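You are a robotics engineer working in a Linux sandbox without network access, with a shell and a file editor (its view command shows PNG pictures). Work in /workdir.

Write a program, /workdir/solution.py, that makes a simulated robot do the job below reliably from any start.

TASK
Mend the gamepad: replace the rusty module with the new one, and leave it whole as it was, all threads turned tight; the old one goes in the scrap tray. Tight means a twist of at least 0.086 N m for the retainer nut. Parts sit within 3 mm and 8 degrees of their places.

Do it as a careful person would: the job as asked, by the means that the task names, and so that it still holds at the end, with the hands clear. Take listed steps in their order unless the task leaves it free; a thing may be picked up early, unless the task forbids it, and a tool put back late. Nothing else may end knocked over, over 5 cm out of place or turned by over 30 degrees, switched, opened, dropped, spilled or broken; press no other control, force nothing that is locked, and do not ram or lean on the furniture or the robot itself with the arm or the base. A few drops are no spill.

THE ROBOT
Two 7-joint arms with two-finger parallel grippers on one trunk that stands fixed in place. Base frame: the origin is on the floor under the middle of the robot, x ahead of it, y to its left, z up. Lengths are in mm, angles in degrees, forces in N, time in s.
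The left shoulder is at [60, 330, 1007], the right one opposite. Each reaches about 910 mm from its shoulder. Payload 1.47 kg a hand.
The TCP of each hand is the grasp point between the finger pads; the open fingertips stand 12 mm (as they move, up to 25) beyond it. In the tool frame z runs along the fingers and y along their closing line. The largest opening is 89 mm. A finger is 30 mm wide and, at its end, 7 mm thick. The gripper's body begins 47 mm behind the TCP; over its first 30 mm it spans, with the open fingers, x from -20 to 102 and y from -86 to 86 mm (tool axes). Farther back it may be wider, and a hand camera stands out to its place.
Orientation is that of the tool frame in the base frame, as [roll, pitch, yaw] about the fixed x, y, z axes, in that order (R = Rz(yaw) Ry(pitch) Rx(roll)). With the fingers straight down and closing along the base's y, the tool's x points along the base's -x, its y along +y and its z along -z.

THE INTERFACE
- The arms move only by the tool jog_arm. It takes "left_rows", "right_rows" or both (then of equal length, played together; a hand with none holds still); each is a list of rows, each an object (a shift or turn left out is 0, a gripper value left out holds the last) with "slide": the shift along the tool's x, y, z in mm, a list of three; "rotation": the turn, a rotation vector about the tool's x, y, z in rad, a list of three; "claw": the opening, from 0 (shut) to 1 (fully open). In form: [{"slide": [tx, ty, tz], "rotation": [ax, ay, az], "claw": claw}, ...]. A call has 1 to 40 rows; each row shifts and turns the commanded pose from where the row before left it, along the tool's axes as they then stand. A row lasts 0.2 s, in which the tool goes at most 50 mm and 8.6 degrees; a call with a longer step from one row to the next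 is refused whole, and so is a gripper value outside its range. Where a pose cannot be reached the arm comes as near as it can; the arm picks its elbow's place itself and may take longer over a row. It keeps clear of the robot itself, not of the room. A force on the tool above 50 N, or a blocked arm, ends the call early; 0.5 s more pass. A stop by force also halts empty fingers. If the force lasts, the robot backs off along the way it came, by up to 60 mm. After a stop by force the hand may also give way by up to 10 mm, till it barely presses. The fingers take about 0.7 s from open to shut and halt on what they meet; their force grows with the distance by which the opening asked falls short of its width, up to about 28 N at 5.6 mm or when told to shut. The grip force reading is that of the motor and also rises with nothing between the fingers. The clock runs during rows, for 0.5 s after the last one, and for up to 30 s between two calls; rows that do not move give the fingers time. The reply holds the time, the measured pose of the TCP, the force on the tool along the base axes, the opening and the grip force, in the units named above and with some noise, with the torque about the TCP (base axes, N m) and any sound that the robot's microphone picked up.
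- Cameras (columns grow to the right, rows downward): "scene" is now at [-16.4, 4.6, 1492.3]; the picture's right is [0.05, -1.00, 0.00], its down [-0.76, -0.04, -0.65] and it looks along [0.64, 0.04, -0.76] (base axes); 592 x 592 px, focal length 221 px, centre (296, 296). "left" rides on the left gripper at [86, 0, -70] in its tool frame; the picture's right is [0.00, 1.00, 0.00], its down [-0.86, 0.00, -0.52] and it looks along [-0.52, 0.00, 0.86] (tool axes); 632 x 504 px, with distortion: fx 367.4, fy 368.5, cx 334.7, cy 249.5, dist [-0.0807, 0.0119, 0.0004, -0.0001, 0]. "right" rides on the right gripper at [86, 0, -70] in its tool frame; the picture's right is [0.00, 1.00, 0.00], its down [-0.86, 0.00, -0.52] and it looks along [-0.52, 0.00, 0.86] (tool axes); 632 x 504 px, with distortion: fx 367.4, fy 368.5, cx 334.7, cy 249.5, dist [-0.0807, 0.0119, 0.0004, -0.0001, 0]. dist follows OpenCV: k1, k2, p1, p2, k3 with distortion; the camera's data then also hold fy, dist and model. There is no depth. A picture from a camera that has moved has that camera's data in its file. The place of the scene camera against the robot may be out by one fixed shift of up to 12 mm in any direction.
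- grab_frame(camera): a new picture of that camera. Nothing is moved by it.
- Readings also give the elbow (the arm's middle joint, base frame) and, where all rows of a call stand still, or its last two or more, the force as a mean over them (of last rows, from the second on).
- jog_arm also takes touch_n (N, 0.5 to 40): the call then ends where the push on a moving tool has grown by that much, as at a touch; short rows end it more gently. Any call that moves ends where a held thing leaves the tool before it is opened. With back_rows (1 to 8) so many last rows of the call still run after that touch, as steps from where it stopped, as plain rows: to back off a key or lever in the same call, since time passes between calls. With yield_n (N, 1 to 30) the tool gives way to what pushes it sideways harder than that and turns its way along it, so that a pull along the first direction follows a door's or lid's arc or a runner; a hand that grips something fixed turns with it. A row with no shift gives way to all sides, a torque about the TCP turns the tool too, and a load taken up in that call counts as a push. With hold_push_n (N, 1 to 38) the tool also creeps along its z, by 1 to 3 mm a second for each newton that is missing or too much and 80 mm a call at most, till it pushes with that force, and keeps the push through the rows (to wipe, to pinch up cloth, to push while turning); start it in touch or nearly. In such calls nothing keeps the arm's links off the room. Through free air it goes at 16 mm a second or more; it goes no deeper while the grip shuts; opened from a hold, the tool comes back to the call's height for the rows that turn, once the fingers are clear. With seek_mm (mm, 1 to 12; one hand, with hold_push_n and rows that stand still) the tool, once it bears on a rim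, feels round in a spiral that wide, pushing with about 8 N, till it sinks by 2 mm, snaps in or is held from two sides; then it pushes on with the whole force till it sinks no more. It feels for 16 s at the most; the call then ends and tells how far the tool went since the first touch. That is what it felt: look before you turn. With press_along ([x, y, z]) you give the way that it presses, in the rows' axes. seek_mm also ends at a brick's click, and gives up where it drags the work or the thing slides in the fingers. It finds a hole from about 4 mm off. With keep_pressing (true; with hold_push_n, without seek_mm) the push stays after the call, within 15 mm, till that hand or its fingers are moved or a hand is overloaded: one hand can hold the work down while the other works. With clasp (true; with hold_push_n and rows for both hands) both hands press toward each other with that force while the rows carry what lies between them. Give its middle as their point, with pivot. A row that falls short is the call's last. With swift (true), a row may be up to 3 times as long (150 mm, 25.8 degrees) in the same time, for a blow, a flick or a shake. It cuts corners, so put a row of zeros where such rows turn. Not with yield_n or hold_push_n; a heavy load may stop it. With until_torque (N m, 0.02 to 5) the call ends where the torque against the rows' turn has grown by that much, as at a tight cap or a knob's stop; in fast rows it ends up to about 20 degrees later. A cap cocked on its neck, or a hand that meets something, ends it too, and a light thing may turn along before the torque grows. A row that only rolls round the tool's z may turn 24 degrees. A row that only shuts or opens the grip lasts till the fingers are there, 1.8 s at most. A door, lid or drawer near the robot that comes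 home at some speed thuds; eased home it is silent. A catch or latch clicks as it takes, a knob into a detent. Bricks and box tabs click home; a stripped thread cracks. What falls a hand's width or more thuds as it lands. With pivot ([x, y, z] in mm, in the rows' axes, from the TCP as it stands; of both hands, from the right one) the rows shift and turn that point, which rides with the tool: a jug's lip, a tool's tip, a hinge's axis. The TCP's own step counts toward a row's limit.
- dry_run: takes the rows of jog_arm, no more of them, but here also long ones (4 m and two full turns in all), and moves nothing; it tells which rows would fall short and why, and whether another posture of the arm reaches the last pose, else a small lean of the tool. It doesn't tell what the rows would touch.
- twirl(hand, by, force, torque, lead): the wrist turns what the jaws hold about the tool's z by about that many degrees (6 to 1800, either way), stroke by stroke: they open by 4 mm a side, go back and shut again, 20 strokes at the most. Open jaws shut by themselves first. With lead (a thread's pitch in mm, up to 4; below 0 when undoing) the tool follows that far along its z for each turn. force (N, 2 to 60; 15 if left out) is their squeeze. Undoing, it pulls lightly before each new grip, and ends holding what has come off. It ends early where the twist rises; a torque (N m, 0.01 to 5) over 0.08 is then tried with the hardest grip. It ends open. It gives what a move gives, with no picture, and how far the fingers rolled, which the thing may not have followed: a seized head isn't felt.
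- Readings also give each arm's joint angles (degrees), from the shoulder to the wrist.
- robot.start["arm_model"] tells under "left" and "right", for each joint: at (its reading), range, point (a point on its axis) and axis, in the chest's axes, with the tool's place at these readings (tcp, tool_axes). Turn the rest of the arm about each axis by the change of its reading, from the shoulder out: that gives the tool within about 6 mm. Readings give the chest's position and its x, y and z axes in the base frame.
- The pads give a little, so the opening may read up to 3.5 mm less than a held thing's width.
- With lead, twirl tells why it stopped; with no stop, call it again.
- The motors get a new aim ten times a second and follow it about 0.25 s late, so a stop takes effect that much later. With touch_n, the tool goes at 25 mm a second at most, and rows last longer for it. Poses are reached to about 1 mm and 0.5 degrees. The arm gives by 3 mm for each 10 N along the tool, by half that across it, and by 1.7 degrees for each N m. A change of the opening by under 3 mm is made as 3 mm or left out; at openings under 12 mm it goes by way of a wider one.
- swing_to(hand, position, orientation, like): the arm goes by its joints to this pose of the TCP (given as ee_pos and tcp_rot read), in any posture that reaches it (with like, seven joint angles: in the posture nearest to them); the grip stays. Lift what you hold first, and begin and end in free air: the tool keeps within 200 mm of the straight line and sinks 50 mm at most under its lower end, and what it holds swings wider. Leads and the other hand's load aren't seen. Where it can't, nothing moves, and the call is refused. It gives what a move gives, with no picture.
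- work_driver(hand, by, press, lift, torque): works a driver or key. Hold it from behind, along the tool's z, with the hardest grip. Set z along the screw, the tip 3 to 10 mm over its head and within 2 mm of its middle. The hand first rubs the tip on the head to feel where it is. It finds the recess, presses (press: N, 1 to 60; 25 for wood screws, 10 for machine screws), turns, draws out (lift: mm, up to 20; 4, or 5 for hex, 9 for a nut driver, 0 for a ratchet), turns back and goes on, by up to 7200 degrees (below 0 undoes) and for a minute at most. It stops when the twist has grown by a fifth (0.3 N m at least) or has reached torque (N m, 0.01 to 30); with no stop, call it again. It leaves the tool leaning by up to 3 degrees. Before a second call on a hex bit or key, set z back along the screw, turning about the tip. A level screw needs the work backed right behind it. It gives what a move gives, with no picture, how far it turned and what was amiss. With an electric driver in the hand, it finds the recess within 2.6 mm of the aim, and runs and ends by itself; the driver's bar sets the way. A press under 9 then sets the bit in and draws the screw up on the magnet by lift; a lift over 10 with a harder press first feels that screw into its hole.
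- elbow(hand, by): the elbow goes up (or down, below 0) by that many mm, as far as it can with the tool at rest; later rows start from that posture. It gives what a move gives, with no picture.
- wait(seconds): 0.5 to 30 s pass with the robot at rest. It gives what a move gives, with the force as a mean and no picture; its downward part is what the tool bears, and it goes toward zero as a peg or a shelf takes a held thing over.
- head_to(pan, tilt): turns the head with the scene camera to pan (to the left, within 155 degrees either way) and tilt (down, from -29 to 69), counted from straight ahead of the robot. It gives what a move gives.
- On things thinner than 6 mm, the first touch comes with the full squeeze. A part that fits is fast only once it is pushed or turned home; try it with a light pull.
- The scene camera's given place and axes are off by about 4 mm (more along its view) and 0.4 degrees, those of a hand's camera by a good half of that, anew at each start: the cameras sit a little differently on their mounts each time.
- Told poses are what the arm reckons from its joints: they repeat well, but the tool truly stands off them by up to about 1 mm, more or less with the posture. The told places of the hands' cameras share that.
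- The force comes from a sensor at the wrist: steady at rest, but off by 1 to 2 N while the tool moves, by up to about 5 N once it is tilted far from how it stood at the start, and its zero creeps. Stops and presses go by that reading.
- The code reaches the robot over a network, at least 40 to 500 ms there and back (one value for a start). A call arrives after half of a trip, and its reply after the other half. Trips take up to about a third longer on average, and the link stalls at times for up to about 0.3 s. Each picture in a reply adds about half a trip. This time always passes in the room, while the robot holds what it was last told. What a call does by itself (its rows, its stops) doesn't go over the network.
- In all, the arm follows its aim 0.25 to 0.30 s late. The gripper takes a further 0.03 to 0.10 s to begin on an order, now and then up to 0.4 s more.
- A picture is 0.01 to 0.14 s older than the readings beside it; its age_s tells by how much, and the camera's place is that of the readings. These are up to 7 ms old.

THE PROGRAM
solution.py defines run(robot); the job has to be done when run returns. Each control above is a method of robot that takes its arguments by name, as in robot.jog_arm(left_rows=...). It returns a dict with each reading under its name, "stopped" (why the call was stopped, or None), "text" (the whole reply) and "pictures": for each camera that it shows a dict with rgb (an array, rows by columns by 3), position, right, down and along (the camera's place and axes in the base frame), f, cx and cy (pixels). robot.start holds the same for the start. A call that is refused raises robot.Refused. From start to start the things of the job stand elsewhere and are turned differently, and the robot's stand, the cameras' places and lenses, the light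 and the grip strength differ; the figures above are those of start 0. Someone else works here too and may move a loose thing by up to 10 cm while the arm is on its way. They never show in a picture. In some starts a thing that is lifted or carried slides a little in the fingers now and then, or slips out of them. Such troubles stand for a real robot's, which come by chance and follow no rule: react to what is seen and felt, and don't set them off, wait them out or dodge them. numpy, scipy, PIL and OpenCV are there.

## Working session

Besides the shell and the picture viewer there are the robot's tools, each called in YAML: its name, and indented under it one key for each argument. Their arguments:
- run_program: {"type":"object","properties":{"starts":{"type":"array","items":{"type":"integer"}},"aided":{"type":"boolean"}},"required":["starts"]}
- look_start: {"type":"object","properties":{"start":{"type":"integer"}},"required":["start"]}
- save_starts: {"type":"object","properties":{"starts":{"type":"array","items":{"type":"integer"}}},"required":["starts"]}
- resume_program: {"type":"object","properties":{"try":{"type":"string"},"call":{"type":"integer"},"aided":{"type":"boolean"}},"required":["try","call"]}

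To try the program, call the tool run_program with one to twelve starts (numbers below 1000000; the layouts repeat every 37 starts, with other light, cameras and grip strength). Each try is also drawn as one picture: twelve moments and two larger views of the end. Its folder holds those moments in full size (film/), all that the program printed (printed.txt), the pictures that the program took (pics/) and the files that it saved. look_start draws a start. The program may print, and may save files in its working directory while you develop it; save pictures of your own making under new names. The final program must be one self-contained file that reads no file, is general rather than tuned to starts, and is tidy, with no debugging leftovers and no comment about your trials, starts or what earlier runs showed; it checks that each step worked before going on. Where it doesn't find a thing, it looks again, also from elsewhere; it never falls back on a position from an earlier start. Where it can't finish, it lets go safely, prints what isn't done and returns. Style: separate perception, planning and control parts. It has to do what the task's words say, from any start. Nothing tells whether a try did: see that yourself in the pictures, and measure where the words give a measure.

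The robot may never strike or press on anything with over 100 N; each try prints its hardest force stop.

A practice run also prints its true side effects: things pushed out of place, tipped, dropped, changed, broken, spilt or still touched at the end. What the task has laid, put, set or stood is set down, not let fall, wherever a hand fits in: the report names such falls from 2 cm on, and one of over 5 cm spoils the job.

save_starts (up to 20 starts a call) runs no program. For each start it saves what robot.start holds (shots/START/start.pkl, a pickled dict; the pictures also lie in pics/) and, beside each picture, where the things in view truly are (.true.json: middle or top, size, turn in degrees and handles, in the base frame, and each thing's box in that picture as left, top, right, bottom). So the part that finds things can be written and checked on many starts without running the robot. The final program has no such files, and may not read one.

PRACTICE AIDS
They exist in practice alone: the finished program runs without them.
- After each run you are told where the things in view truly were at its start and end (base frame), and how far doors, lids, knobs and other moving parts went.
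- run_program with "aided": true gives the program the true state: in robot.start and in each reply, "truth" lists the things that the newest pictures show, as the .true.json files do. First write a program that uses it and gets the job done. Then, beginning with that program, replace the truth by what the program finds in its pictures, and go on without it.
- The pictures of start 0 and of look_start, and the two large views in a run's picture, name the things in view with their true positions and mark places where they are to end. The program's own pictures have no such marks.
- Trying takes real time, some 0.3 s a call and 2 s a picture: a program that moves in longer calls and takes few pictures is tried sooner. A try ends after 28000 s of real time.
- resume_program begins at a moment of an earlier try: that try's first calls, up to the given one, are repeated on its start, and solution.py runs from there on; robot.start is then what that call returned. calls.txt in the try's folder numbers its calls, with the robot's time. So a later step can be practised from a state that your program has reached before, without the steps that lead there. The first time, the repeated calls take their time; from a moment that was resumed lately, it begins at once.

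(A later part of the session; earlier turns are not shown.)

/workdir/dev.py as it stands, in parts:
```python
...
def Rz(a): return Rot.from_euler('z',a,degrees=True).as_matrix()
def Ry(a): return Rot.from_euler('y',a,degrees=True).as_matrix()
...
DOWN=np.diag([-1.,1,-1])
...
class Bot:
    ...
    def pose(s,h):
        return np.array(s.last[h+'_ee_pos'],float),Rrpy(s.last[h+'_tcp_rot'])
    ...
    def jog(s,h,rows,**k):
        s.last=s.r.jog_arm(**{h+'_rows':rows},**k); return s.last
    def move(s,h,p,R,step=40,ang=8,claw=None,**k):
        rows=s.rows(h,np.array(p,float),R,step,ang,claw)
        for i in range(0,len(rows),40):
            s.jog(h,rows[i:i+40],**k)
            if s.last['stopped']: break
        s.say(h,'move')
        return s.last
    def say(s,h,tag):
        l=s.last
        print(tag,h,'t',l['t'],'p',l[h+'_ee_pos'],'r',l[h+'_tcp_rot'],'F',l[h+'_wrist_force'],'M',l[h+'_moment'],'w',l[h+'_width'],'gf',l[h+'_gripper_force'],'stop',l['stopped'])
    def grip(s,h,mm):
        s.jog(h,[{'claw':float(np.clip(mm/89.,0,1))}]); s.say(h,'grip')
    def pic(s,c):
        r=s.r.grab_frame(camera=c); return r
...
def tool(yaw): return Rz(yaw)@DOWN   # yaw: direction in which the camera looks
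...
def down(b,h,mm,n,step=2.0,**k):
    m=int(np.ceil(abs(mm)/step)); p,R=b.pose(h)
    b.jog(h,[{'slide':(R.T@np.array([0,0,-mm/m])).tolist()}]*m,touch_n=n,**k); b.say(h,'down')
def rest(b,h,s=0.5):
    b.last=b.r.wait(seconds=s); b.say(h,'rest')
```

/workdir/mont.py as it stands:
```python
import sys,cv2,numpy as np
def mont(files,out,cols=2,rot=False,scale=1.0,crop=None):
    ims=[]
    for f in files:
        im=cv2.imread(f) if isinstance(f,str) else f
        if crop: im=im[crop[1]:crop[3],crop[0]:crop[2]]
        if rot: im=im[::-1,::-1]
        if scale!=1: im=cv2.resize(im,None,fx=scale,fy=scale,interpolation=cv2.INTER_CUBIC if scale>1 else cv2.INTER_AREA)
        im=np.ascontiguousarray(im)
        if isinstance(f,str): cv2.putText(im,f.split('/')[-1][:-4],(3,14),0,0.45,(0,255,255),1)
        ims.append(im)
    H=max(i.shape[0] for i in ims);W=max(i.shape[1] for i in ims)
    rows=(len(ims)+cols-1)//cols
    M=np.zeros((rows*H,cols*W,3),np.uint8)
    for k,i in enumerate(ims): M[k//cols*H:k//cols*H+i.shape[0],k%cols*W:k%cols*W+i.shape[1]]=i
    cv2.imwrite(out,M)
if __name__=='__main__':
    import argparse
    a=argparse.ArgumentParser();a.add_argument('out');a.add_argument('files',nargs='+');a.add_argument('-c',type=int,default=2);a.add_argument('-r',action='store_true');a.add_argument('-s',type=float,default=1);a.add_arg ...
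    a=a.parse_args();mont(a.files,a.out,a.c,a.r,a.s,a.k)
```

View /workdir/v/a.png

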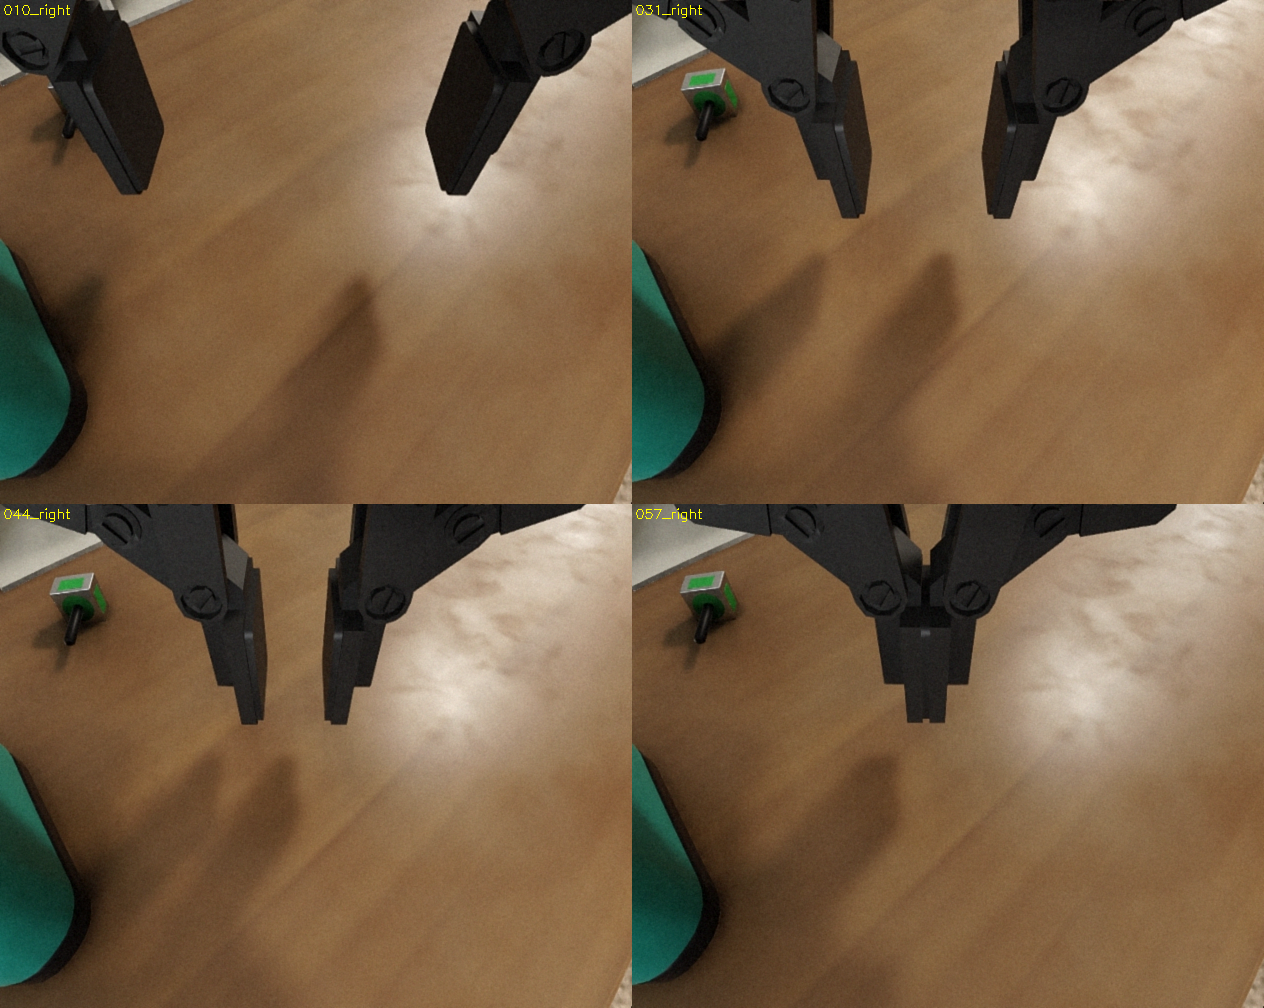

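```bash
cd /workdir; sed -i "s/'stop',l\['stopped'\])/'stop',(l['stopped'] or '')[:70], [x for x in l['text'].split('\\\\n') if not x.startswith(('left_','right_','t:','chest','head'))])/" dev.py; cat >> dev.py <<'E'
PAD=np.array([634,-49,0.]); PY=-58
def W(x,y,z): return PAD+Rz(PY)@np.array([x,y,z])
def tell(r,*names):
    for t in r['truth']:
        if 'centre' in t and (not names or t['name'] in names):
            l=Rz(-PY)@(np.array(t['centre'])-PAD); print('   ',t['name'],t['centre'],'local',l.round(1),t['size'],t['yaw'],t['tilt'],t['foot_top_z'])
E
cat > solution.py <<'E'
import sys; sys.path.insert(0,'/workdir')
from dev import *
def run(robot):
    b=Bot(robot); h='right'
    p,R=b.pose('left'); b.move('left',[400,400,1050],R)
    R=tool(PY)
    b.move(h,W(30,9,860),R,claw=.4); b.pic(h)
    b.move(h,W(30,9,819),R,step=10); b.pic(h)
    b.grip(h,0); rest(b,h)
    for i in range(8):
        b.jog(h,[{'slide':[0,0,-1]}]*2+[{}]*2); b.say(h,'up')
    tell(b.pic(h),'thumb cap','top shell','gamepad body')
    b.move(h,W(30,9,860),R,step=10)
    tell(b.pic(h),'thumb cap','top shell','gamepad body')
E
```

```text
(no output)
```

run_program:
  starts: [0]
  aided: true

```text
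start 0: the program ran to its end; ended at 23 s after 18 calls; force stops 0; side effects: gp thumb2 is still touched; picture: runs/007_start0/film.png
truly, at the start (base frame, mm): gamepad body middle [634.0, -49.0, 766.0], turned -58.0 degrees; module middle [783.0, -92.0, 750.0], turned -171.0 degrees; top shell middle [634.0, -49.0, 770.0], turned -58.0 degrees; direction cross middle [629.0, 13.0, 791.0], turned -58.0 degrees; thumb cap middle [626.0, -19.0, 795.0], turned -58.0 degrees; thumb cap middle [658.0, -70.0, 795.0], turned -58.0 degrees; scrap tray top [503.0, 95.0, 744.0], turned -124.0 degrees; scrap tray middle [503.0, 95.0, 751.0], turned -124.0 degrees; leaflet middle [727.0, 197.0, 873.0], turned -45.0 degrees
truly, at the end (base frame, mm): gamepad body middle [635.0, -50.0, 808.0], turned -58.0 degrees; module middle [783.0, -92.0, 750.0], turned -171.0 degrees; top shell middle [635.0, -50.0, 812.0], turned -58.0 degrees; direction cross middle [630.0, 12.0, 832.0], turned -58.0 degrees; thumb cap middle [626.0, -19.0, 836.0], turned -58.0 degrees; thumb cap middle [658.0, -70.0, 837.0], turned -58.0 degrees; scrap tray top [503.0, 95.0, 744.0], turned -124.0 degrees; scrap tray middle [503.0, 95.0, 751.0], turned -124.0 degrees; leaflet middle [727.0, 197.0, 873.0], turned -45.0 degrees; leaflet middle [1037.0, -108.0, 873.0], turned 135.0 degrees
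.6 stop  ["right joints allow a turn about the tool's z of: [300.0, -90.0]"]
up right t 12.1 p [657.2, -69.5, 821.6] r [179.9, 0.2, 122.1] F [-0.1, 0.1, -3.1] M [-0.1, -0.07, 0.01] w 18.9 gf 28.0 stop  ["right joints allow a turn about the tool's z of: [300.0, -90.0]"]
up right t 13.6 p [657.1, -69.3, 823.6] r [179.9, 0.2, 122.1] F [0.0, 0.1, -2.7] M [-0.1, -0.05, 0.0] w 18.9 gf 28.1 stop  ["right joints allow a turn about the tool's z of: [300.0, -80.0]"]
up right t 15.2 p [657.1, -69.7, 825.5] r [179.9, 0.2, 122.1] F [0.1, 0.1, -2.9] M [-0.1, -0.03, 0.0] w 18.9 gf 28.1 stop  ["right joints allow a turn about the tool's z of: [300.0, -70.0]"]
up right t 16.8 p [657.0, -70.0, 827.0] r [179.9, 0.2, 122.1] F [0.4, 0.2, -3.1] M [-0.11, 0.0, 0.0] w 18.9 gf 27.7 stop  ["right joints allow a turn about the tool's z of: [300.0, -70.0]"]
up right t 18.3 p [656.8, -70.0, 829.0] r [179.9, 0.2, 122.1] F [-0.1, 0.1, -3.2] M [-0.1, -0.06, -0.01] w 18.9 gf 27.8 stop  ["right joints allow a turn about the tool's z of: [300.0, -70.0]"]
up right t 19.8 p [656.7, -69.3, 831.9] r [179.9, 0.2, 122.1] F [0.0, 0.2, -3.2] M [-0.11, -0.06, 0.0] w 18.9 gf 28.3 stop  ["right joints allow a turn about the tool's z of: [300.0, -70.0]"]
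up right t 21.4 p [656.6, -69.4, 834.0] r [180.0, 0.2, 122.1] F [0.6, -0.6, -3.4] M [0.0, 0.05, 0.0] w 18.9 gf 27.7 stop  ["right joints allow a turn about the tool's z of: [300.0, -70.0]"]
    gamepad body [634.0, -50.0, 782.0] local [ 8.00e-01 -5.00e-01  7.82e+02] [166.0, 94.0, 52.0] -58.0 1 [754.0, 810.0]
    top shell [634.0, -50.0, 786.0] local [ 8.00e-01 -5.00e-01  7.86e+02] [166.0, 94.0, 32.0] -58.0 1 [768.0, 803.0]
    thumb cap [626.0, -19.0, 810.0] local [-29.7   9.1 810. ] [22.0, 22.0, 17.0] -58.0 1 [801.0, 819.0]
    thumb cap [657.0, -70.0, 811.0] local [ 30.    8.4 811. ] [22.0, 22.0, 17.0] -58.0 1 [802.0, 820.0]
move right t 23.0 p [657.8, -70.0, 861.1] r [179.8, -0.1, 122.1] F [-0.1, 0.0, -2.9] M [-0.09, -0.06, -0.01] w 18.9 gf 27.7 stop  ["right joints allow a turn about the tool's z of: [300.0, -70.0]"]
    gamepad body [635.0, -50.0, 808.0] local [1.40e+00 3.00e-01 8.08e+02] [166.0, 94.0, 52.0] -58.0 1 [780.0, 836.0]
    top shell [635.0, -50.0, 812.0] local [1.40e+00 3.00e-01 8.12e+02] [166.0, 94.0, 32.0] -58.0 1 [794.0, 829.0]
    thumb cap [626.0, -19.0, 836.0] local [-29.7   9.1 836. ] [22.0, 22.0, 17.0] -58.0 1 [827.0, 845.0]
    thumb cap [658.0, -70.0, 837.0] local [ 30.5   9.2 837. ] [22.0, 22.0, 17.0] -58.0 1 [829.0, 846.0]
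```

```bash
cd /workdir; python3 - <<'E'
import re
s=open('dev.py').read()
s=s.replace("('left_','right_','t:','chest','head')","('left_','right_','t:','chest','head','left joints','right joints')")
s=s.replace("l.round(1)","l.round(1).tolist()")
s+='''
def lean(az,tilt,roll=0):
    """tool whose wrist lies toward azimuth az, tilt from the vertical; roll 0: camera underneath"""
    return Rz(az+180)@Ry(-tilt)@DOWN@Rz(roll)
def both(b,tag):
    b.say('left',tag); b.say('right',tag)
'''
open('dev.py','w').write(s)
E
cat > solution.py <<'E'
import sys; sys.path.insert(0,'/workdir')
from dev import *
def run(robot):
    b=Bot(robot); h='right'
    RL=lean(160,40,0)
    print(RL.round(2))
    tip=W(-10,-2,786); L=tip-RL@np.array([-15,0,25.])
    b.move('left',L+[-60,20,120],RL,claw=0); print(b.last['left_joint angles'])
    b.move('left',L+[0,0,15],RL); b.pic('left')
    down(b,'left',25,5,1.5)
    b.jog('left',[{}]*5,hold_push_n=30,keep_pressing=True,press_along=(RL.T@[0,0,-1]).tolist()); b.say('left','press')
    b.move(h,[640,-200,950],tool(-90)); R=tool(-200)
    b.move(h,W(70,9,880),R,claw=.4);
    b.move(h,W(30,9,860),R,claw=.4); b.pic(h); b.pic('scene')
    b.move(h,W(30,9,819),R,step=10); 
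    b.grip(h,0); rest(b,h)
    for i in range(8):
        b.jog(h,[{'slide':[0,0,-1]}]*2+[{}]*2); both(b,'up')
    tell(b.pic(h),'thumb cap','top shell','gamepad body')
E
```

```text
(no output)
```

run_program:
  starts: [0]
  aided: true

```text
start 0: the program ran to its end; ended at 34 s after 22 calls; force stops 0; side effects: gp shell is still touched; gp thumb2 is still touched; picture: runs/008_start0/film.png
truly, at the start (base frame, mm): gamepad body middle [634.0, -49.0, 766.0], turned -58.0 degrees; module middle [783.0, -92.0, 750.0], turned -171.0 degrees; top shell middle [634.0, -49.0, 770.0], turned -58.0 degrees; direction cross middle [629.0, 13.0, 791.0], turned -58.0 degrees; thumb cap middle [626.0, -19.0, 795.0], turned -58.0 degrees; thumb cap middle [658.0, -70.0, 795.0], turned -58.0 degrees; scrap tray top [503.0, 95.0, 744.0], turned -124.0 degrees; scrap tray middle [503.0, 95.0, 751.0], turned -124.0 degrees; leaflet middle [727.0, 197.0, 873.0], turned -45.0 degrees
truly, at the end (base frame, mm): gamepad body middle [634.0, -50.0, 766.0], turned -59.0 degrees; retainer bar middle [642.0, -45.0, 770.0], turned -59.0 degrees; module middle [657.0, -71.0, 774.0], turned -59.0 degrees; top shell middle [634.0, -50.0, 770.0], turned -59.0 degrees; direction cross middle [630.0, 12.0, 791.0], turned -59.0 degrees; thumb cap middle [626.0, -19.0, 795.0], turned -59.0 degrees; thumb cap middle [658.0, -69.0, 811.0], turned -58.0 degrees; scrap tray top [503.0, 95.0, 744.0], turned -124.0 degrees; scrap tray middle [503.0, 95.0, 751.0], turned -124.0 degrees; leaflet middle [727.0, 197.0, 873.0], turned -45.0 degrees; leaflet middle [1037.0, -108.0, 873.0], turned 135.0 degrees
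 t 22.8 p [600.3, -39.6, 802.4] r [-179.4, 41.8, 159.7] F [-15.8, 1.5, 29.2] M [0.2, -0.17, 0.02] w 0.0 gf 22.7 stop  []
up right t 22.8 p [658.7, -69.7, 818.9] r [-179.7, 0.0, -20.3] F [3.7, -0.7, -1.9] M [-0.04, -0.08, 0.02] w 18.9 gf 27.7 stop  []
up left t 24.3 p [600.3, -39.6, 802.4] r [-179.4, 41.8, 159.7] F [-15.8, 1.5, 29.2] M [0.2, -0.17, 0.01] w 0.0 gf 22.7 stop  []
up right t 24.3 p [658.7, -69.7, 818.9] r [-179.7, 0.0, -20.3] F [5.4, -0.6, -5.4] M [0.02, -0.11, 0.02] w 18.9 gf 28.3 stop  []
up left t 25.9 p [600.3, -39.6, 802.4] r [-179.4, 41.8, 159.7] F [-15.9, 1.4, 29.3] M [0.22, -0.17, 0.03] w 0.0 gf 22.0 stop  []
up right t 25.9 p [658.7, -69.7, 818.9] r [-179.7, 0.0, -20.3] F [6.9, -0.1, -8.4] M [0.01, -0.17, 0.01] w 18.9 gf 28.6 stop  []
up left t 27.4 p [600.3, -39.6, 802.4] r [-179.4, 41.8, 159.7] F [-16.2, 1.8, 29.5] M [0.19, -0.18, 0.01] w 0.0 gf 22.7 stop  []
up right t 27.4 p [658.8, -69.7, 819.0] r [-179.7, 0.0, -20.4] F [8.6, 0.5, -11.3] M [0.02, -0.2, 0.01] w 18.9 gf 27.7 stop  []
up left t 29.0 p [600.4, -39.6, 802.4] r [-179.4, 41.8, 159.7] F [-16.4, 1.8, 29.7] M [0.2, -0.18, 0.01] w 0.0 gf 22.7 stop  []
up right t 29.0 p [658.8, -69.7, 819.0] r [-179.7, 0.0, -20.4] F [10.3, 0.9, -14.5] M [0.03, -0.24, 0.0] w 18.9 gf 28.2 stop  []
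up left t 30.6 p [600.3, -39.8, 802.4] r [-179.4, 41.8, 159.6] F [-16.4, 1.7, 29.7] M [0.2, -0.19, -0.05] w 0.0 gf 22.2 stop  []
up right t 30.6 p [658.6, -70.1, 819.0] r [-179.7, 0.1, -20.5] F [11.1, 0.7, -17.3] M [0.07, -0.31, -0.02] w 18.9 gf 28.0 stop  []
up left t 32.2 p [600.0, -40.0, 802.7] r [-179.4, 41.8, 159.4] F [-16.8, 1.3, 30.3] M [0.2, -0.15, -0.13] w 0.0 gf 22.7 stop  []
up right t 32.2 p [657.8, -70.5, 819.2] r [-179.9, 0.1, -20.5] F [11.0, 0.7, -19.4] M [-0.01, -0.33, -0.03] w 18.9 gf 28.2 stop  []
up left t 33.7 p [599.9, -40.3, 802.5] r [-179.4, 41.8, 159.6] F [-15.7, 0.1, 28.5] M [0.19, -0.2, -0.02] w 0.0 gf 22.6 stop  ['heard: pop']
up right t 33.7 p [658.3, -69.1, 834.7] r [-179.6, 0.1, -20.3] F [-0.3, 0.2, 0.4] M [-0.03, -0.05, 0.0] w 18.9 gf 27.8 stop  ['heard: pop']
    gamepad body [634.0, -50.0, 766.0] local [0.8, -0.5, 766.0] [166.0, 94.0, 52.0] -59.0 0 [740.0, 792.0]
    top shell [634.0, -50.0, 770.0] local [0.8, -0.5, 770.0] [166.0, 94.0, 32.0] -59.0 0 [754.0, 786.0]
    thumb cap [626.0, -19.0, 795.0] local [-29.7, 9.1, 795.0] [22.0, 22.0, 17.0] -59.0 0 [786.0, 803.0]
    thumb cap [658.0, -69.0, 811.0] local [29.7, 9.8, 811.0] [22.0, 22.0, 17.0] -58.0 1 [802.0, 820.0]
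```

```bash
cd /workdir; P=runs/008_start0/pics; ls $P | grep png | tr '\n' ' '; python3 mont.py v/a.png $(ls $P/0*.png | sed -n 4,7p) -c 2; grep -E "^(down|press|rest|\[)" runs/008_start0/printed.txt | cut -c1-240
```

```text
000_left.png 000_right.png 000_scene.png 003_left.png 012_right.png 013_scene.png 027_right.png [[-0.72  0.34  0.6 ]
[75.9, 14.4, -43.2, 129.1, -31.5, 2.4, -131.6]
down left t 5.8 p [601.1, -33.4, 811.1] r [-179.6, 40.5, 160.1] F [-1.4, -2.4, 1.3] M [0.03, -0.01, 0.07] w 0.0 gf 22.7 stop stopped in row 5 (left hand): the force on the tool changed by as much ["stopped in row 5 (left hand): the force on
press left t 7.6 p [600.1, -39.4, 802.7] r [-179.3, 41.5, 159.8] F [-10.2, -0.9, 19.0] M [-0.02, -0.17, -0.02] w 0.0 gf 22.1 stop  []
rest right t 21.2 p [658.7, -69.7, 818.9] r [-179.7, 0.0, -20.3] F [1.2, -0.5, 0.6] M [-0.04, -0.07, 0.01] w 18.9 gf 27.7 stop  []
```

View /workdir/v/a.png

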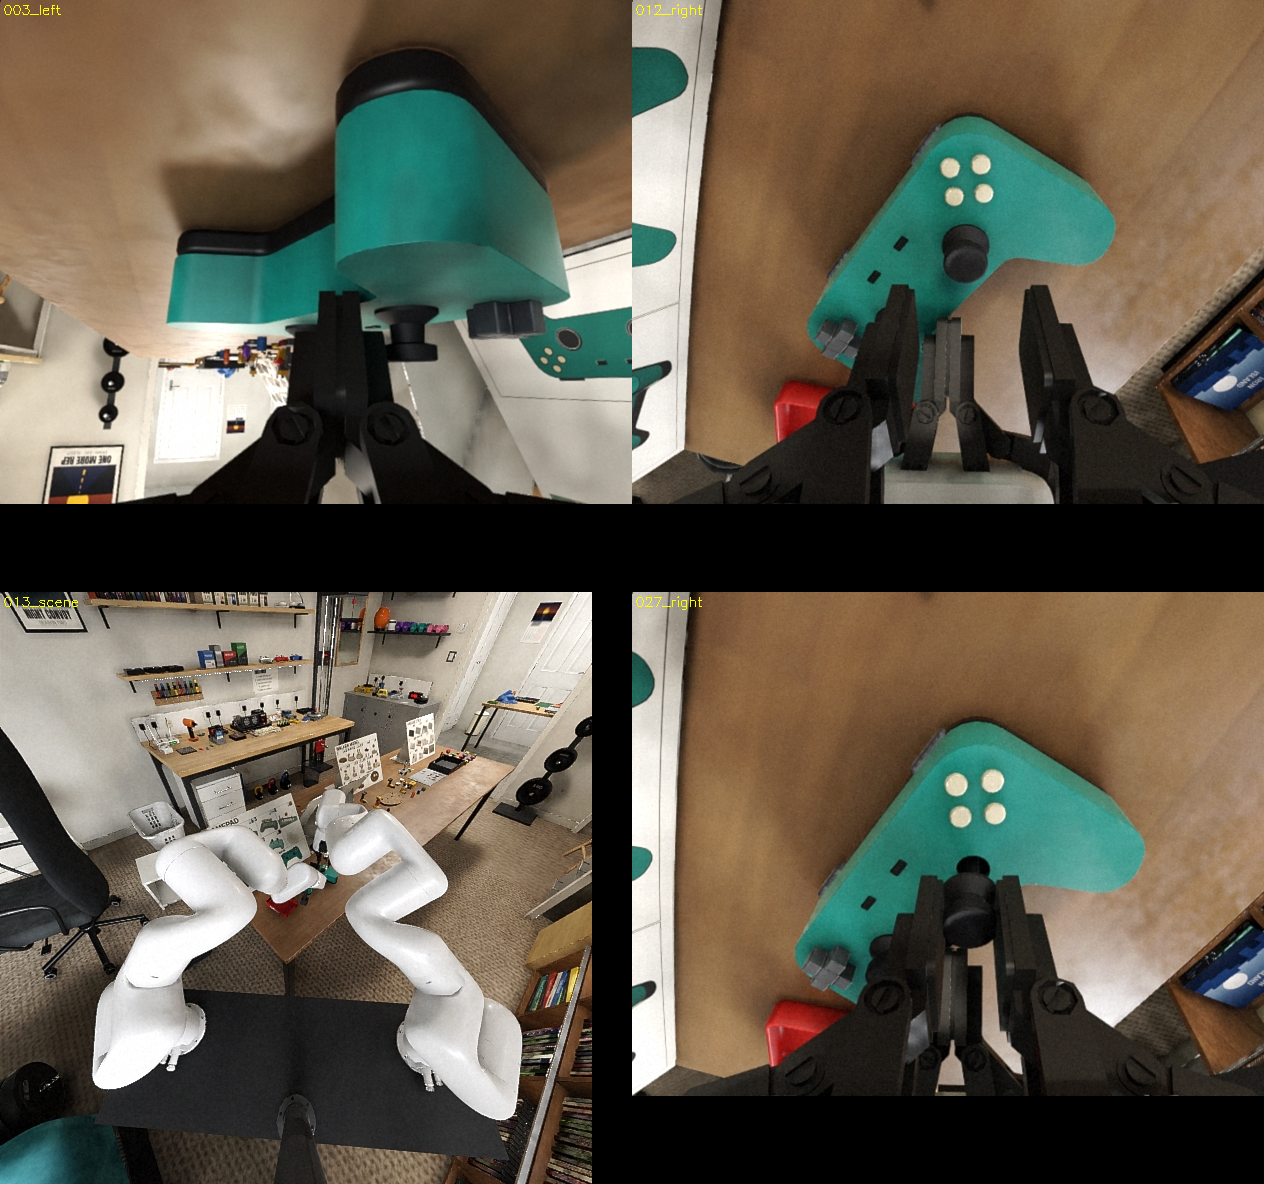

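```bash
cd /workdir; python3 - <<'E'
s=open('dev.py').read()
s=s.replace("if not x.startswith((","if not x.startswith(('stopped in',")
s=s.replace("(l['stopped'] or '')[:70]","(l['stopped'] or '')[10:60]")
s+='''
def hold(b,x,y,z,az,tilt=45,n=30,roll=0):
    RL=lean(az,tilt,roll)
    L=W(x,y,z)-RL@np.array([15,0,25.])
    b.move('left',L+[0,0,40],RL,claw=0)
    b.move('left',L+[0,0,8],RL)
    down(b,'left',25,5,1.5)
    b.jog('left',[{}]*5,hold_push_n=n,keep_pressing=True,press_along=(RL.T@[0,0,-1]).tolist()); b.say('left','press')
def pull(b,h,n=14):
    p0,R0=b.pose(h); 
    for i in range(n):
        b.jog(h,[{'slide':[0,0,-1.5]}]*2); l=b.last
        print('  pull',l[h+'_ee_pos'],l[h+'_wrist_force'],l['left_ee_pos'],l['left_wrist_force'],l['stopped'], 'heard' in l['text'])
        if 'heard' in l['text'] or l[h+'_ee_pos'][2]>p0[2]+10: break
def park(b,h,xy,ztcp,R,w=36):
    p,R0=b.pose(h); b.move(h,[p[0],p[1],max(p[2],880)],R0)
    b.move(h,[xy[0],xy[1],880],R); b.move(h,[xy[0],xy[1],ztcp+6],R); down(b,h,15,2,1); b.grip(h,w); b.move(h,[xy[0],xy[1],860],R)
'''
open('dev.py','w').write(s)
E
cat > solution.py <<'E'
import sys; sys.path.insert(0,'/workdir')
from dev import *
def run(robot):
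    b=Bot(robot); h='right'
    b.move('left',[520,30,950],lean(160,45),claw=0)
    hold(b,-52,-8,786,160)
    b.move(h,[640,-200,950],tool(-90)); R=tool(PY-180)
    b.move(h,W(70,9,880),tool(-200),claw=.35);
    b.move(h,W(-30,9,860),R,claw=.35); 
    b.move(h,W(-30,9,822),R,step=10); 
    b.grip(h,0); pull(b,h)
    park(b,h,W(120,-40,0),822-46,R); tell(b.pic(h),'thumb cap','top shell','gamepad body')
    b.move(h,W(-55,29,860),R,claw=.4); b.move(h,W(-55,29,813),R,step=10); b.pic(h)
    b.grip(h,0); pull(b,h)
    b.pic(h)
    park(b,h,W(120,10,0),813-46,R); tell(b.pic(h),'direction cross','top shell','gamepad body')
    p,RL=b.pose('left'); b.move('left',p+[0,0,30],RL)
    hold(b,-5,0,786,170)
    b.move(h,W(30,9,860),R,claw=.35); 
    b.move(h,W(30,9,820),R,step=10); 
    b.grip(h,0); pull(b,h)
    park(b,h,W(160,-40,0),820-46,R); tell(b.pic(h),'thumb cap','top shell','gamepad body')
    p,RL=b.pose('left'); b.move('left',p+[0,0,30],RL); b.move('left',p+[-120,120,150],RL)
    b.move(h,W(0,18,880),R,claw=.85); tell(b.pic(h))
    b.move(h,W(0,18,790),R,step=15); b.grip(h,0); pull(b,h,5);  tell(b.pic(h))
E
```

```text
(no output)
```

run_program:
  starts: [0]
  aided: true

```text
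start 0: the program ran to its end; ended at 107 s after 72 calls; force stops 0; side effects: gp shell is still touched; picture: runs/009_start0/film.png
truly, at the start (base frame, mm): gamepad body middle [634.0, -49.0, 766.0], turned -58.0 degrees; module middle [783.0, -92.0, 750.0], turned -171.0 degrees; top shell middle [634.0, -49.0, 770.0], turned -58.0 degrees; direction cross middle [629.0, 13.0, 791.0], turned -58.0 degrees; thumb cap middle [626.0, -19.0, 795.0], turned -58.0 degrees; thumb cap middle [658.0, -70.0, 795.0], turned -58.0 degrees; scrap tray top [503.0, 95.0, 744.0], turned -124.0 degrees; scrap tray middle [503.0, 95.0, 751.0], turned -124.0 degrees; leaflet middle [727.0, 197.0, 873.0], turned -45.0 degrees
truly, at the end (base frame, mm): gamepad body middle [635.0, -51.0, 778.0], turned -59.0 degrees; retainer bar middle [642.0, -47.0, 781.0], turned -59.0 degrees; module middle [658.0, -72.0, 786.0], turned -59.0 degrees; top shell middle [635.0, -51.0, 782.0], turned -59.0 degrees; direction cross middle [630.0, 10.0, 803.0], turned -59.0 degrees; thumb cap middle [627.0, -21.0, 806.0], turned -59.0 degrees; thumb cap middle [685.0, -208.0, 748.0], turned -58.0 degrees; scrap tray top [503.0, 95.0, 744.0], turned -124.0 degrees; scrap tray middle [503.0, 95.0, 751.0], turned -124.0 degrees; leaflet middle [727.0, 197.0, 873.0], turned -45.0 degrees; leaflet middle [1037.0, -108.0, 873.0], turned 135.0 degrees
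 40.0] -59.0 0 [754.0, 794.0]
    top shell [635.0, -51.0, 770.0] local [2.2, -0.2, 770.0] [166.0, 94.0, 32.0] -59.0 0 [754.0, 786.0]
    direction cross [631.0, 10.0, 791.0] local [-51.6, 28.7, 791.0] [23.0, 23.0, 10.0] -59.0 0 [786.0, 796.0]
    thumb cap [628.0, -21.0, 795.0] local [-26.9, 9.7, 795.0] [22.0, 22.0, 17.0] -59.0 0 [786.0, 803.0]
    thumb cap [685.0, -208.0, 748.0] local [161.9, -41.0, 748.0] [22.0, 22.0, 17.0] -58.0 0 [740.0, 757.0]
    scrap tray [503.0, 95.0, 751.0] local [-191.5, -34.8, 751.0] [110.0, 80.0, 22.0] -124.0 0 [740.0, 762.0]
    leaflet [727.0, 197.0, 873.0] local [-159.3, 209.2, 873.0] [420.0, 193.0, 265.0] -45.0 0 [740.0, 1005.0]
    leaflet [1037.0, -108.0, 873.0] local [263.6, 310.5, 873.0] [420.0, 193.0, 265.0] 135.0 0 [740.0, 1005.0]
move right t 100.4 p [648.5, -39.2, 791.5] r [-180.0, -0.1, -57.9] F [0.3, 0.2, 0.2] M [-0.03, 0.05, 0.0] w 75.5 gf 0.0 stop  []
grip right t 102.1 p [648.5, -38.2, 791.5] r [-180.0, -0.1, -57.9] F [-0.8, -0.5, 2.6] M [-0.02, 0.07, -0.01] w 58.5 gf 27.8 stop  []
  pull [647.8, -38.5, 791.7] [0.2, 0.0, -2.8] [504.0, 74.9, 964.8] [-0.6, -0.5, -0.4] None False
  pull [647.9, -38.4, 796.1] [-0.2, 0.2, -3.2] [504.0, 75.0, 964.8] [-0.4, -0.5, -0.5] None False
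  pull [647.9, -38.6, 800.1] [0.0, 0.2, -2.8] [504.0, 75.0, 964.8] [-0.4, -0.5, -0.5] None False
  pull [648.0, -38.6, 803.3] [-0.1, 0.5, -2.7] [504.0, 75.0, 964.8] [-0.4, -0.4, -0.3] None False
    gamepad body [635.0, -51.0, 778.0] local [2.2, -0.2, 778.0] [166.0, 94.0, 52.0] -59.0 0 [752.0, 804.0]
    retainer bar [642.0, -47.0, 782.0] local [2.5, 7.8, 782.0] [82.0, 18.0, 4.0] -59.0 0 [780.0, 784.0]
    module [658.0, -72.0, 786.0] local [32.2, 8.2, 786.0] [20.0, 20.0, 40.0] -59.0 0 [766.0, 806.0]
    top shell [635.0, -51.0, 782.0] local [2.2, -0.2, 782.0] [166.0, 94.0, 32.0] -59.0 0 [766.0, 798.0]
    direction cross [630.0, 10.0, 803.0] local [-52.2, 27.9, 803.0] [23.0, 23.0, 10.0] -59.0 0 [798.0, 808.0]
    thumb cap [627.0, -21.0, 807.0] local [-27.5, 8.9, 807.0] [22.0, 22.0, 17.0] -59.0 0 [798.0, 815.0]
    thumb cap [685.0, -208.0, 748.0] local [161.9, -41.0, 748.0] [22.0, 22.0, 17.0] -58.0 0 [740.0, 757.0]
    scrap tray [503.0, 95.0, 751.0] local [-191.5, -34.8, 751.0] [110.0, 80.0, 22.0] -124.0 0 [740.0, 762.0]
    leaflet [727.0, 197.0, 873.0] local [-159.3, 209.2, 873.0] [420.0, 193.0, 265.0] -45.0 0 [740.0, 1005.0]
    leaflet [1037.0, -108.0, 873.0] local [263.6, 310.5, 873.0] [420.0, 193.0, 265.0] 135.0 0 [740.0, 1005.0]
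```

```bash
cd /workdir; grep -v "^   " runs/009_start0/printed.txt | cut -c1-170 | head -44
```

```text
move left t 2.1 p [520.7, 29.9, 950.7] r [-179.8, 45.0, 160.4] F [-0.3, -0.2, 0.0] M [0.01, -0.01, 0.05] w 0.0 gf 22.2 stop  []
move left t 4.0 p [593.1, -6.0, 853.4] r [179.9, 44.9, 159.7] F [-0.5, -0.3, 0.1] M [0.02, -0.02, 0.07] w 0.0 gf 22.2 stop  []
move left t 5.2 p [592.7, -7.5, 822.5] r [180.0, 45.1, 160.1] F [-0.1, 0.0, 0.1] M [0.0, -0.01, 0.04] w 0.0 gf 22.2 stop  []
down left t 7.7 p [592.8, -7.4, 814.6] r [180.0, 45.1, 160.2] F [-0.6, -0.6, 0.4] M [0.04, -0.08, 0.11] w 0.0 gf 22.6 stop  row 10 (left hand): the force on the tool chan
press left t 9.5 p [593.1, -7.4, 813.9] r [-179.7, 46.1, 160.5] F [-13.5, 7.6, 30.4] M [0.21, 0.12, 0.13] w 0.0 gf 22.3 stop  []
move right t 12.8 p [639.7, -199.7, 949.3] r [-179.6, 0.1, 89.9] F [-0.3, 0.3, 0.1] M [-0.04, -0.05, 0.01] w 88.8 gf 0.0 stop  []
move right t 16.3 p [679.4, -103.7, 881.5] r [-179.7, -0.2, -19.8] F [-0.3, -0.2, 0.4] M [0.01, -0.04, 0.0] w 30.7 gf 0.0 stop  []
move right t 18.1 p [625.6, -19.1, 859.8] r [180.0, -0.1, -58.2] F [0.2, 0.3, 1.0] M [-0.05, 0.02, 0.0] w 30.7 gf 0.1 stop  []
move right t 20.0 p [630.5, -24.4, 834.5] r [180.0, -0.2, -58.2] F [1.8, -7.9, 13.3] M [-0.01, 0.11, 0.12] w 32.9 gf 2.6 stop  []
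grip right t 21.3 p [630.6, -17.5, 828.3] r [-179.1, -0.2, -57.9] F [7.9, 1.7, 6.1] M [0.07, -0.09, -0.06] w 0.0 gf 20.4 stop  []
  pull [630.2, -17.7, 828.4] [10.6, 2.2, 1.3] [593.2, -7.6, 813.8] [-14.0, 7.8, 30.2] None False
  pull [630.1, -17.8, 828.5] [10.5, 2.6, -2.5] [593.1, -7.7, 813.8] [-14.5, 8.0, 30.0] None False
  pull [629.6, -18.1, 828.8] [12.8, 3.7, -6.7] [593.0, -7.7, 813.8] [-15.0, 8.2, 30.3] None False
  pull [629.4, -18.3, 829.1] [14.4, 4.4, -9.7] [593.0, -7.8, 813.9] [-15.7, 8.4, 30.4] None False
  pull [625.9, -17.5, 837.6] [3.2, 2.2, 0.6] [593.3, -7.7, 813.9] [-13.1, 7.8, 30.2] None False
  pull [625.9, -18.2, 839.3] [0.2, 0.0, 0.8] [593.4, -7.7, 813.9] [-12.7, 7.7, 30.3] None False
move right t 30.2 p [625.8, -18.4, 879.9] r [179.9, -0.1, -57.8] F [0.0, 0.2, 0.0] M [-0.05, 0.0, 0.0] w 0.0 gf 20.8 stop  []
move right t 31.9 p [663.8, -172.0, 879.1] r [179.9, 0.0, -58.1] F [-0.2, 0.3, 0.1] M [-0.06, -0.03, 0.01] w 0.0 gf 20.6 stop  []
move right t 33.2 p [663.5, -171.0, 782.3] r [-180.0, 0.1, -58.0] F [-0.1, 0.2, 0.7] M [-0.02, -0.02, 0.01] w 0.0 gf 21.3 stop  []
down right t 36.9 p [664.3, -171.3, 767.2] r [-180.0, 0.1, -58.0] F [-0.1, 0.4, 0.1] M [-0.06, -0.02, 0.0] w 0.0 gf 20.7 stop  []
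grip right t 38.2 p [664.1, -171.2, 767.3] r [-179.9, 0.1, -58.0] F [-0.1, 0.1, 0.3] M [-0.01, -0.01, 0.0] w 35.9 gf 0.0 stop  []
move right t 39.6 p [662.9, -171.8, 859.4] r [180.0, 0.0, -58.0] F [-0.1, 0.2, 0.0] M [-0.04, -0.01, 0.01] w 35.9 gf 0.0 stop  []
move right t 41.7 p [629.8, 12.8, 860.2] r [179.9, -0.1, -58.0] F [0.1, -0.1, 0.3] M [0.02, 0.0, 0.0] w 35.9 gf 0.2 stop  []
move right t 44.2 p [631.7, 14.7, 818.4] r [-179.7, 0.1, -58.0] F [3.0, 1.8, 4.7] M [-0.05, 0.08, -0.01] w 36.3 gf 0.0 stop  []
grip right t 45.7 p [633.0, 15.6, 821.3] r [-179.2, 0.2, -57.9] F [3.0, 2.1, 8.0] M [-0.04, -0.08, 0.01] w 0.0 gf 20.0 stop  []
  pull [632.0, 14.5, 821.3] [2.6, 1.9, 4.6] [593.6, -8.1, 813.7] [-12.2, 6.9, 29.8] None False
  pull [630.0, 13.5, 821.2] [1.5, 0.9, 3.1] [593.6, -8.1, 813.8] [-11.7, 7.2, 29.7] None False
  pull [629.0, 13.7, 822.7] [-0.2, 0.0, 0.4] [593.6, -8.1, 813.8] [-11.8, 7.0, 29.9] None False
  pull [630.3, 14.0, 825.6] [-0.1, -0.1, 0.6] [593.6, -8.1, 813.8] [-11.8, 7.1, 29.8] None False
  pull [629.6, 13.1, 828.0] [0.1, 0.0, 0.4] [593.6, -8.1, 813.8] [-11.8, 6.9, 29.8] None False
  pull [629.2, 13.3, 831.3] [0.1, 0.0, 0.1] [593.7, -8.1, 813.8] [-11.6, 6.9, 29.4] None False
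  pull [630.1, 14.0, 834.8] [0.0, 0.2, 0.3] [593.7, -8.1, 813.8] [-11.7, 7.0, 29.9] None False
move right t 55.3 p [629.2, 13.5, 880.0] r [-179.8, 0.2, -57.9] F [-0.1, -0.2, 0.1] M [0.03, -0.02, 0.0] w 0.0 gf 20.9 stop  []
move right t 57.4 p [706.5, -145.7, 880.2] r [179.9, -0.1, -57.9] F [0.0, 0.3, 0.3] M [-0.04, 0.0, 0.0] w 0.0 gf 20.6 stop  []
move right t 59.5 p [706.1, -145.1, 773.2] r [-179.9, 0.2, -58.3] F [-0.1, 0.0, 0.4] M [0.0, -0.02, 0.0] w 0.0 gf 20.5 stop  []
down right t 62.4 p [706.6, -145.2, 765.0] r [-179.9, 0.2, -58.3] F [-0.8, -0.1, 1.4] M [-0.05, -0.03, 0.0] w 0.0 gf 20.7 stop  row 11 (right hand): the force on the tool
grip right t 63.8 p [706.1, -144.8, 765.1] r [-179.9, 0.1, -58.3] F [0.6, 0.7, 1.9] M [0.0, 0.03, 0.0] w 35.9 gf 0.1 stop  []
move right t 65.1 p [705.8, -145.9, 859.2] r [179.8, 0.2, -57.9] F [0.0, 0.2, -0.1] M [-0.04, 0.0, 0.0] w 35.9 gf 0.0 stop  []
move left t 66.4 p [592.8, -8.4, 824.1] r [179.9, 45.2, 159.8] F [-0.5, -0.5, -0.5] M [0.02, -0.08, 0.08] w 0.0 gf 23.2 stop  []
move left t 67.8 p [625.2, -42.7, 854.0] r [179.8, 45.1, 170.1] F [-1.1, -0.5, -0.5] M [0.03, -0.14, 0.06] w 0.0 gf 22.9 stop  []
move left t 68.7 p [623.5, -45.0, 823.1] r [-179.9, 44.9, 169.8] F [-0.2, -1.0, -0.3] M [0.08, -0.04, 0.12] w 0.0 gf 22.6 stop  []
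down left t 71.2 p [624.5, -43.8, 815.0] r [-179.9, 44.8, 169.8] F [0.2, -0.2, 0.3] M [-0.01, -0.05, 0.01] w 0.0 gf 22.4 stop  row 9 (left hand): the force on the tool ch
press left t 73.0 p [624.0, -43.4, 814.3] r [-179.5, 45.8, 170.3] F [-13.1, 8.4, 30.3] M [0.19, 0.08, 0.06] w 0.0 gf 22.1 stop  []
move right t 74.3 p [657.7, -70.3, 859.9] r [179.9, 0.0, -57.9] F [-0.1, 0.0, 0.1] M [-0.02, -0.01, 0.0] w 30.7 gf 0.0 stop  []
```

```bash
cd /workdir; python3 - <<'E'
s=open('dev.py').read()
s=s.replace("L=W(x,y,z)-RL@np.array([15,0,25.])","L=W(x,y,z)-RL@np.array([15*np.cos(np.radians(roll)),-5.5*np.sin(np.radians(roll)),25.])")
s=s.replace("    b.move('left',L+[0,0,40],RL,claw=0)","    b.move('left',L+[0,0,40],RL,claw=0); print(b.last['left_joint angles'])")
s=s.replace("        print(tag,h,","        if tag=='move' and not l['stopped'] and 'heard' not in l['text'] and np.linalg.norm(l[h+'_wrist_force'])<3: return\n        print(tag,h,")
s=s.replace("if 'centre' in t and (not names","if 'centre' in t and t['name'] not in ('leaflet','scrap tray') and (not names")
open('dev.py','w').write(s)
E
cat > solution.py <<'E'
import sys; sys.path.insert(0,'/workdir')
from dev import *
def run(robot):
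    b=Bot(robot); h='right'
    b.move('left',[520,30,950],lean(160,50,90),claw=0)
    hold(b,-58,-10,786,165,50,roll=90)
    b.move(h,[640,-200,950],tool(-90)); R=tool(PY-180)
    b.move(h,W(70,9,880),tool(-200),claw=.33);
    b.move(h,W(-30,9,860),R,claw=.33); 
    b.move(h,W(-30,9,822),R,step=10);  b.pic('scene')
    b.grip(h,0); pull(b,h)
    park(b,h,W(120,-40,0),822-46,R)
    b.move(h,W(-55,29,860),R,claw=.36); b.move(h,W(-55,29,813),R,step=10); b.pic(h)
    b.grip(h,0); pull(b,h)
    b.pic(h)
    park(b,h,W(120,10,0),813-46,R); tell(b.pic(h),'direction cross','top shell','gamepad body')
    p,RL=b.pose('left'); b.move('left',p+[0,0,30],RL)
    hold(b,-5,2,786,170,50,roll=90)
    b.move(h,W(30,9,860),R,claw=.35); 
    b.move(h,W(30,9,820),R,step=10); 
    b.grip(h,0); pull(b,h)
    park(b,h,W(160,-40,0),820-46,R)
    p,RL=b.pose('left'); b.move('left',p+[0,0,30],RL); b.move('left',p+[-120,120,150],RL)
    b.move(h,W(0,18,880),R,claw=.85); tell(b.pic(h))
    b.move(h,W(0,18,790),R,step=15); b.grip(h,0); pull(b,h,5);  tell(b.pic(h))
E
```

```text
(no output)
```

run_program:
  starts: [0]
  aided: true

```text
start 0: the program ran to its end; ended at 99 s after 67 calls; force stops 0; side effects: gp shell is still touched; picture: runs/010_start0/film.png
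truly, at the start (base frame, mm): gamepad body middle [634.0, -49.0, 766.0], turned -58.0 degrees; module middle [783.0, -92.0, 750.0], turned -171.0 degrees; top shell middle [634.0, -49.0, 770.0], turned -58.0 degrees; direction cross middle [629.0, 13.0, 791.0], turned -58.0 degrees; thumb cap middle [626.0, -19.0, 795.0], turned -58.0 degrees; thumb cap middle [658.0, -70.0, 795.0], turned -58.0 degrees; scrap tray top [503.0, 95.0, 744.0], turned -124.0 degrees; scrap tray middle [503.0, 95.0, 751.0], turned -124.0 degrees; leaflet middle [727.0, 197.0, 873.0], turned -45.0 degrees
truly, at the end (base frame, mm): gamepad body middle [636.0, -54.0, 778.0], turned -60.0 degrees; retainer bar middle [644.0, -49.0, 782.0], turned -60.0 degrees; module middle [659.0, -75.0, 786.0], turned -60.0 degrees; top shell middle [636.0, -54.0, 782.0], turned -60.0 degrees; direction cross middle [708.0, -149.0, 745.0], turned -60.0 degrees; thumb cap middle [664.0, -173.0, 748.0], turned -57.0 degrees; thumb cap middle [687.0, -209.0, 748.0], turned -61.0 degrees; rusty module middle [629.0, -23.0, 786.0], turned -60.0 degrees; scrap tray top [503.0, 95.0, 744.0], turned -124.0 degrees; scrap tray middle [503.0, 95.0, 751.0], turned -124.0 degrees; leaflet middle [727.0, 197.0, 873.0], turned -45.0 degrees; leaflet middle [1037.0, -108.0, 873.0], turned 135.0 degrees
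9 (right hand): the force on the tool changed []
grip right t 82.5 p [685.3, -206.9, 774.0] r [-179.9, -0.1, -58.0] F [-0.1, 0.1, 0.0] M [-0.01, -0.02, 0.0] w 35.5 gf 0.1 stop  []
    gamepad body [636.0, -54.0, 766.0] local [5.3, -1.0, 766.0] [166.0, 94.0, 52.0] -60.0 0 [740.0, 792.0]
    retainer bar [644.0, -50.0, 770.0] local [6.1, 8.0, 770.0] [82.0, 18.0, 4.0] -60.0 0 [768.0, 772.0]
    module [783.0, -92.0, 750.0] local [115.4, 103.6, 750.0] [20.0, 20.0, 40.0] -171.0 90 [740.0, 760.0]
    module [659.0, -75.0, 774.0] local [35.3, 7.4, 774.0] [20.0, 20.0, 40.0] -60.0 0 [754.0, 794.0]
    top shell [636.0, -54.0, 770.0] local [5.3, -1.0, 770.0] [166.0, 94.0, 32.0] -60.0 0 [754.0, 786.0]
    direction cross [708.0, -149.0, 745.0] local [124.0, 9.8, 745.0] [23.0, 23.0, 10.0] -60.0 0 [740.0, 750.0]
    thumb cap [664.0, -173.0, 748.0] local [121.1, -40.3, 748.0] [22.0, 22.0, 17.0] -57.0 0 [740.0, 757.0]
    thumb cap [687.0, -209.0, 748.0] local [163.8, -39.8, 748.0] [22.0, 22.0, 17.0] -61.0 0 [740.0, 757.0]
    rusty module [629.0, -24.0, 774.0] local [-23.9, 9.0, 774.0] [20.0, 20.0, 40.0] -60.0 0 [754.0, 794.0]
grip right t 94.3 p [648.8, -39.0, 789.4] r [-180.0, 0.1, -58.0] F [0.2, 0.4, 0.2] M [-0.06, 0.03, 0.01] w 59.2 gf 28.0 stop  []
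  pull [648.4, -39.0, 791.1] [0.3, 0.2, -3.2] [501.3, 79.0, 957.0] [-0.7, -0.5, -0.1] None False
  pull [648.8, -38.9, 794.4] [-0.2, 0.1, -2.9] [501.3, 79.0, 957.0] [-0.7, -0.5, -0.3] None False
  pull [648.8, -39.1, 798.3] [-0.1, 0.1, -2.9] [501.3, 79.0, 957.0] [-0.5, -0.4, -0.1] None False
  pull [648.8, -38.8, 801.4] [-0.2, -0.2, -3.0] [501.3, 79.0, 957.0] [-0.9, -0.5, -0.1] None False
    gamepad body [637.0, -54.0, 778.0] local [5.8, -0.1, 778.0] [166.0, 94.0, 52.0] -60.0 0 [752.0, 804.0]
    retainer bar [644.0, -49.0, 782.0] local [5.3, 8.5, 782.0] [82.0, 18.0, 4.0] -60.0 0 [780.0, 784.0]
    module [659.0, -75.0, 786.0] local [35.3, 7.4, 786.0] [20.0, 20.0, 40.0] -60.0 0 [766.0, 806.0]
    top shell [637.0, -54.0, 782.0] local [5.8, -0.1, 782.0] [166.0, 94.0, 32.0] -60.0 0 [766.0, 798.0]
    direction cross [708.0, -149.0, 745.0] local [124.0, 9.8, 745.0] [23.0, 23.0, 10.0] -60.0 0 [740.0, 750.0]
    thumb cap [664.0, -173.0, 748.0] local [121.1, -40.3, 748.0] [22.0, 22.0, 17.0] -57.0 0 [740.0, 757.0]
    thumb cap [687.0, -209.0, 748.0] local [163.8, -39.8, 748.0] [22.0, 22.0, 17.0] -61.0 0 [740.0, 757.0]
    rusty module [629.0, -23.0, 786.0] local [-24.7, 9.5, 786.0] [20.0, 20.0, 40.0] -60.0 0 [766.0, 806.0]
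```

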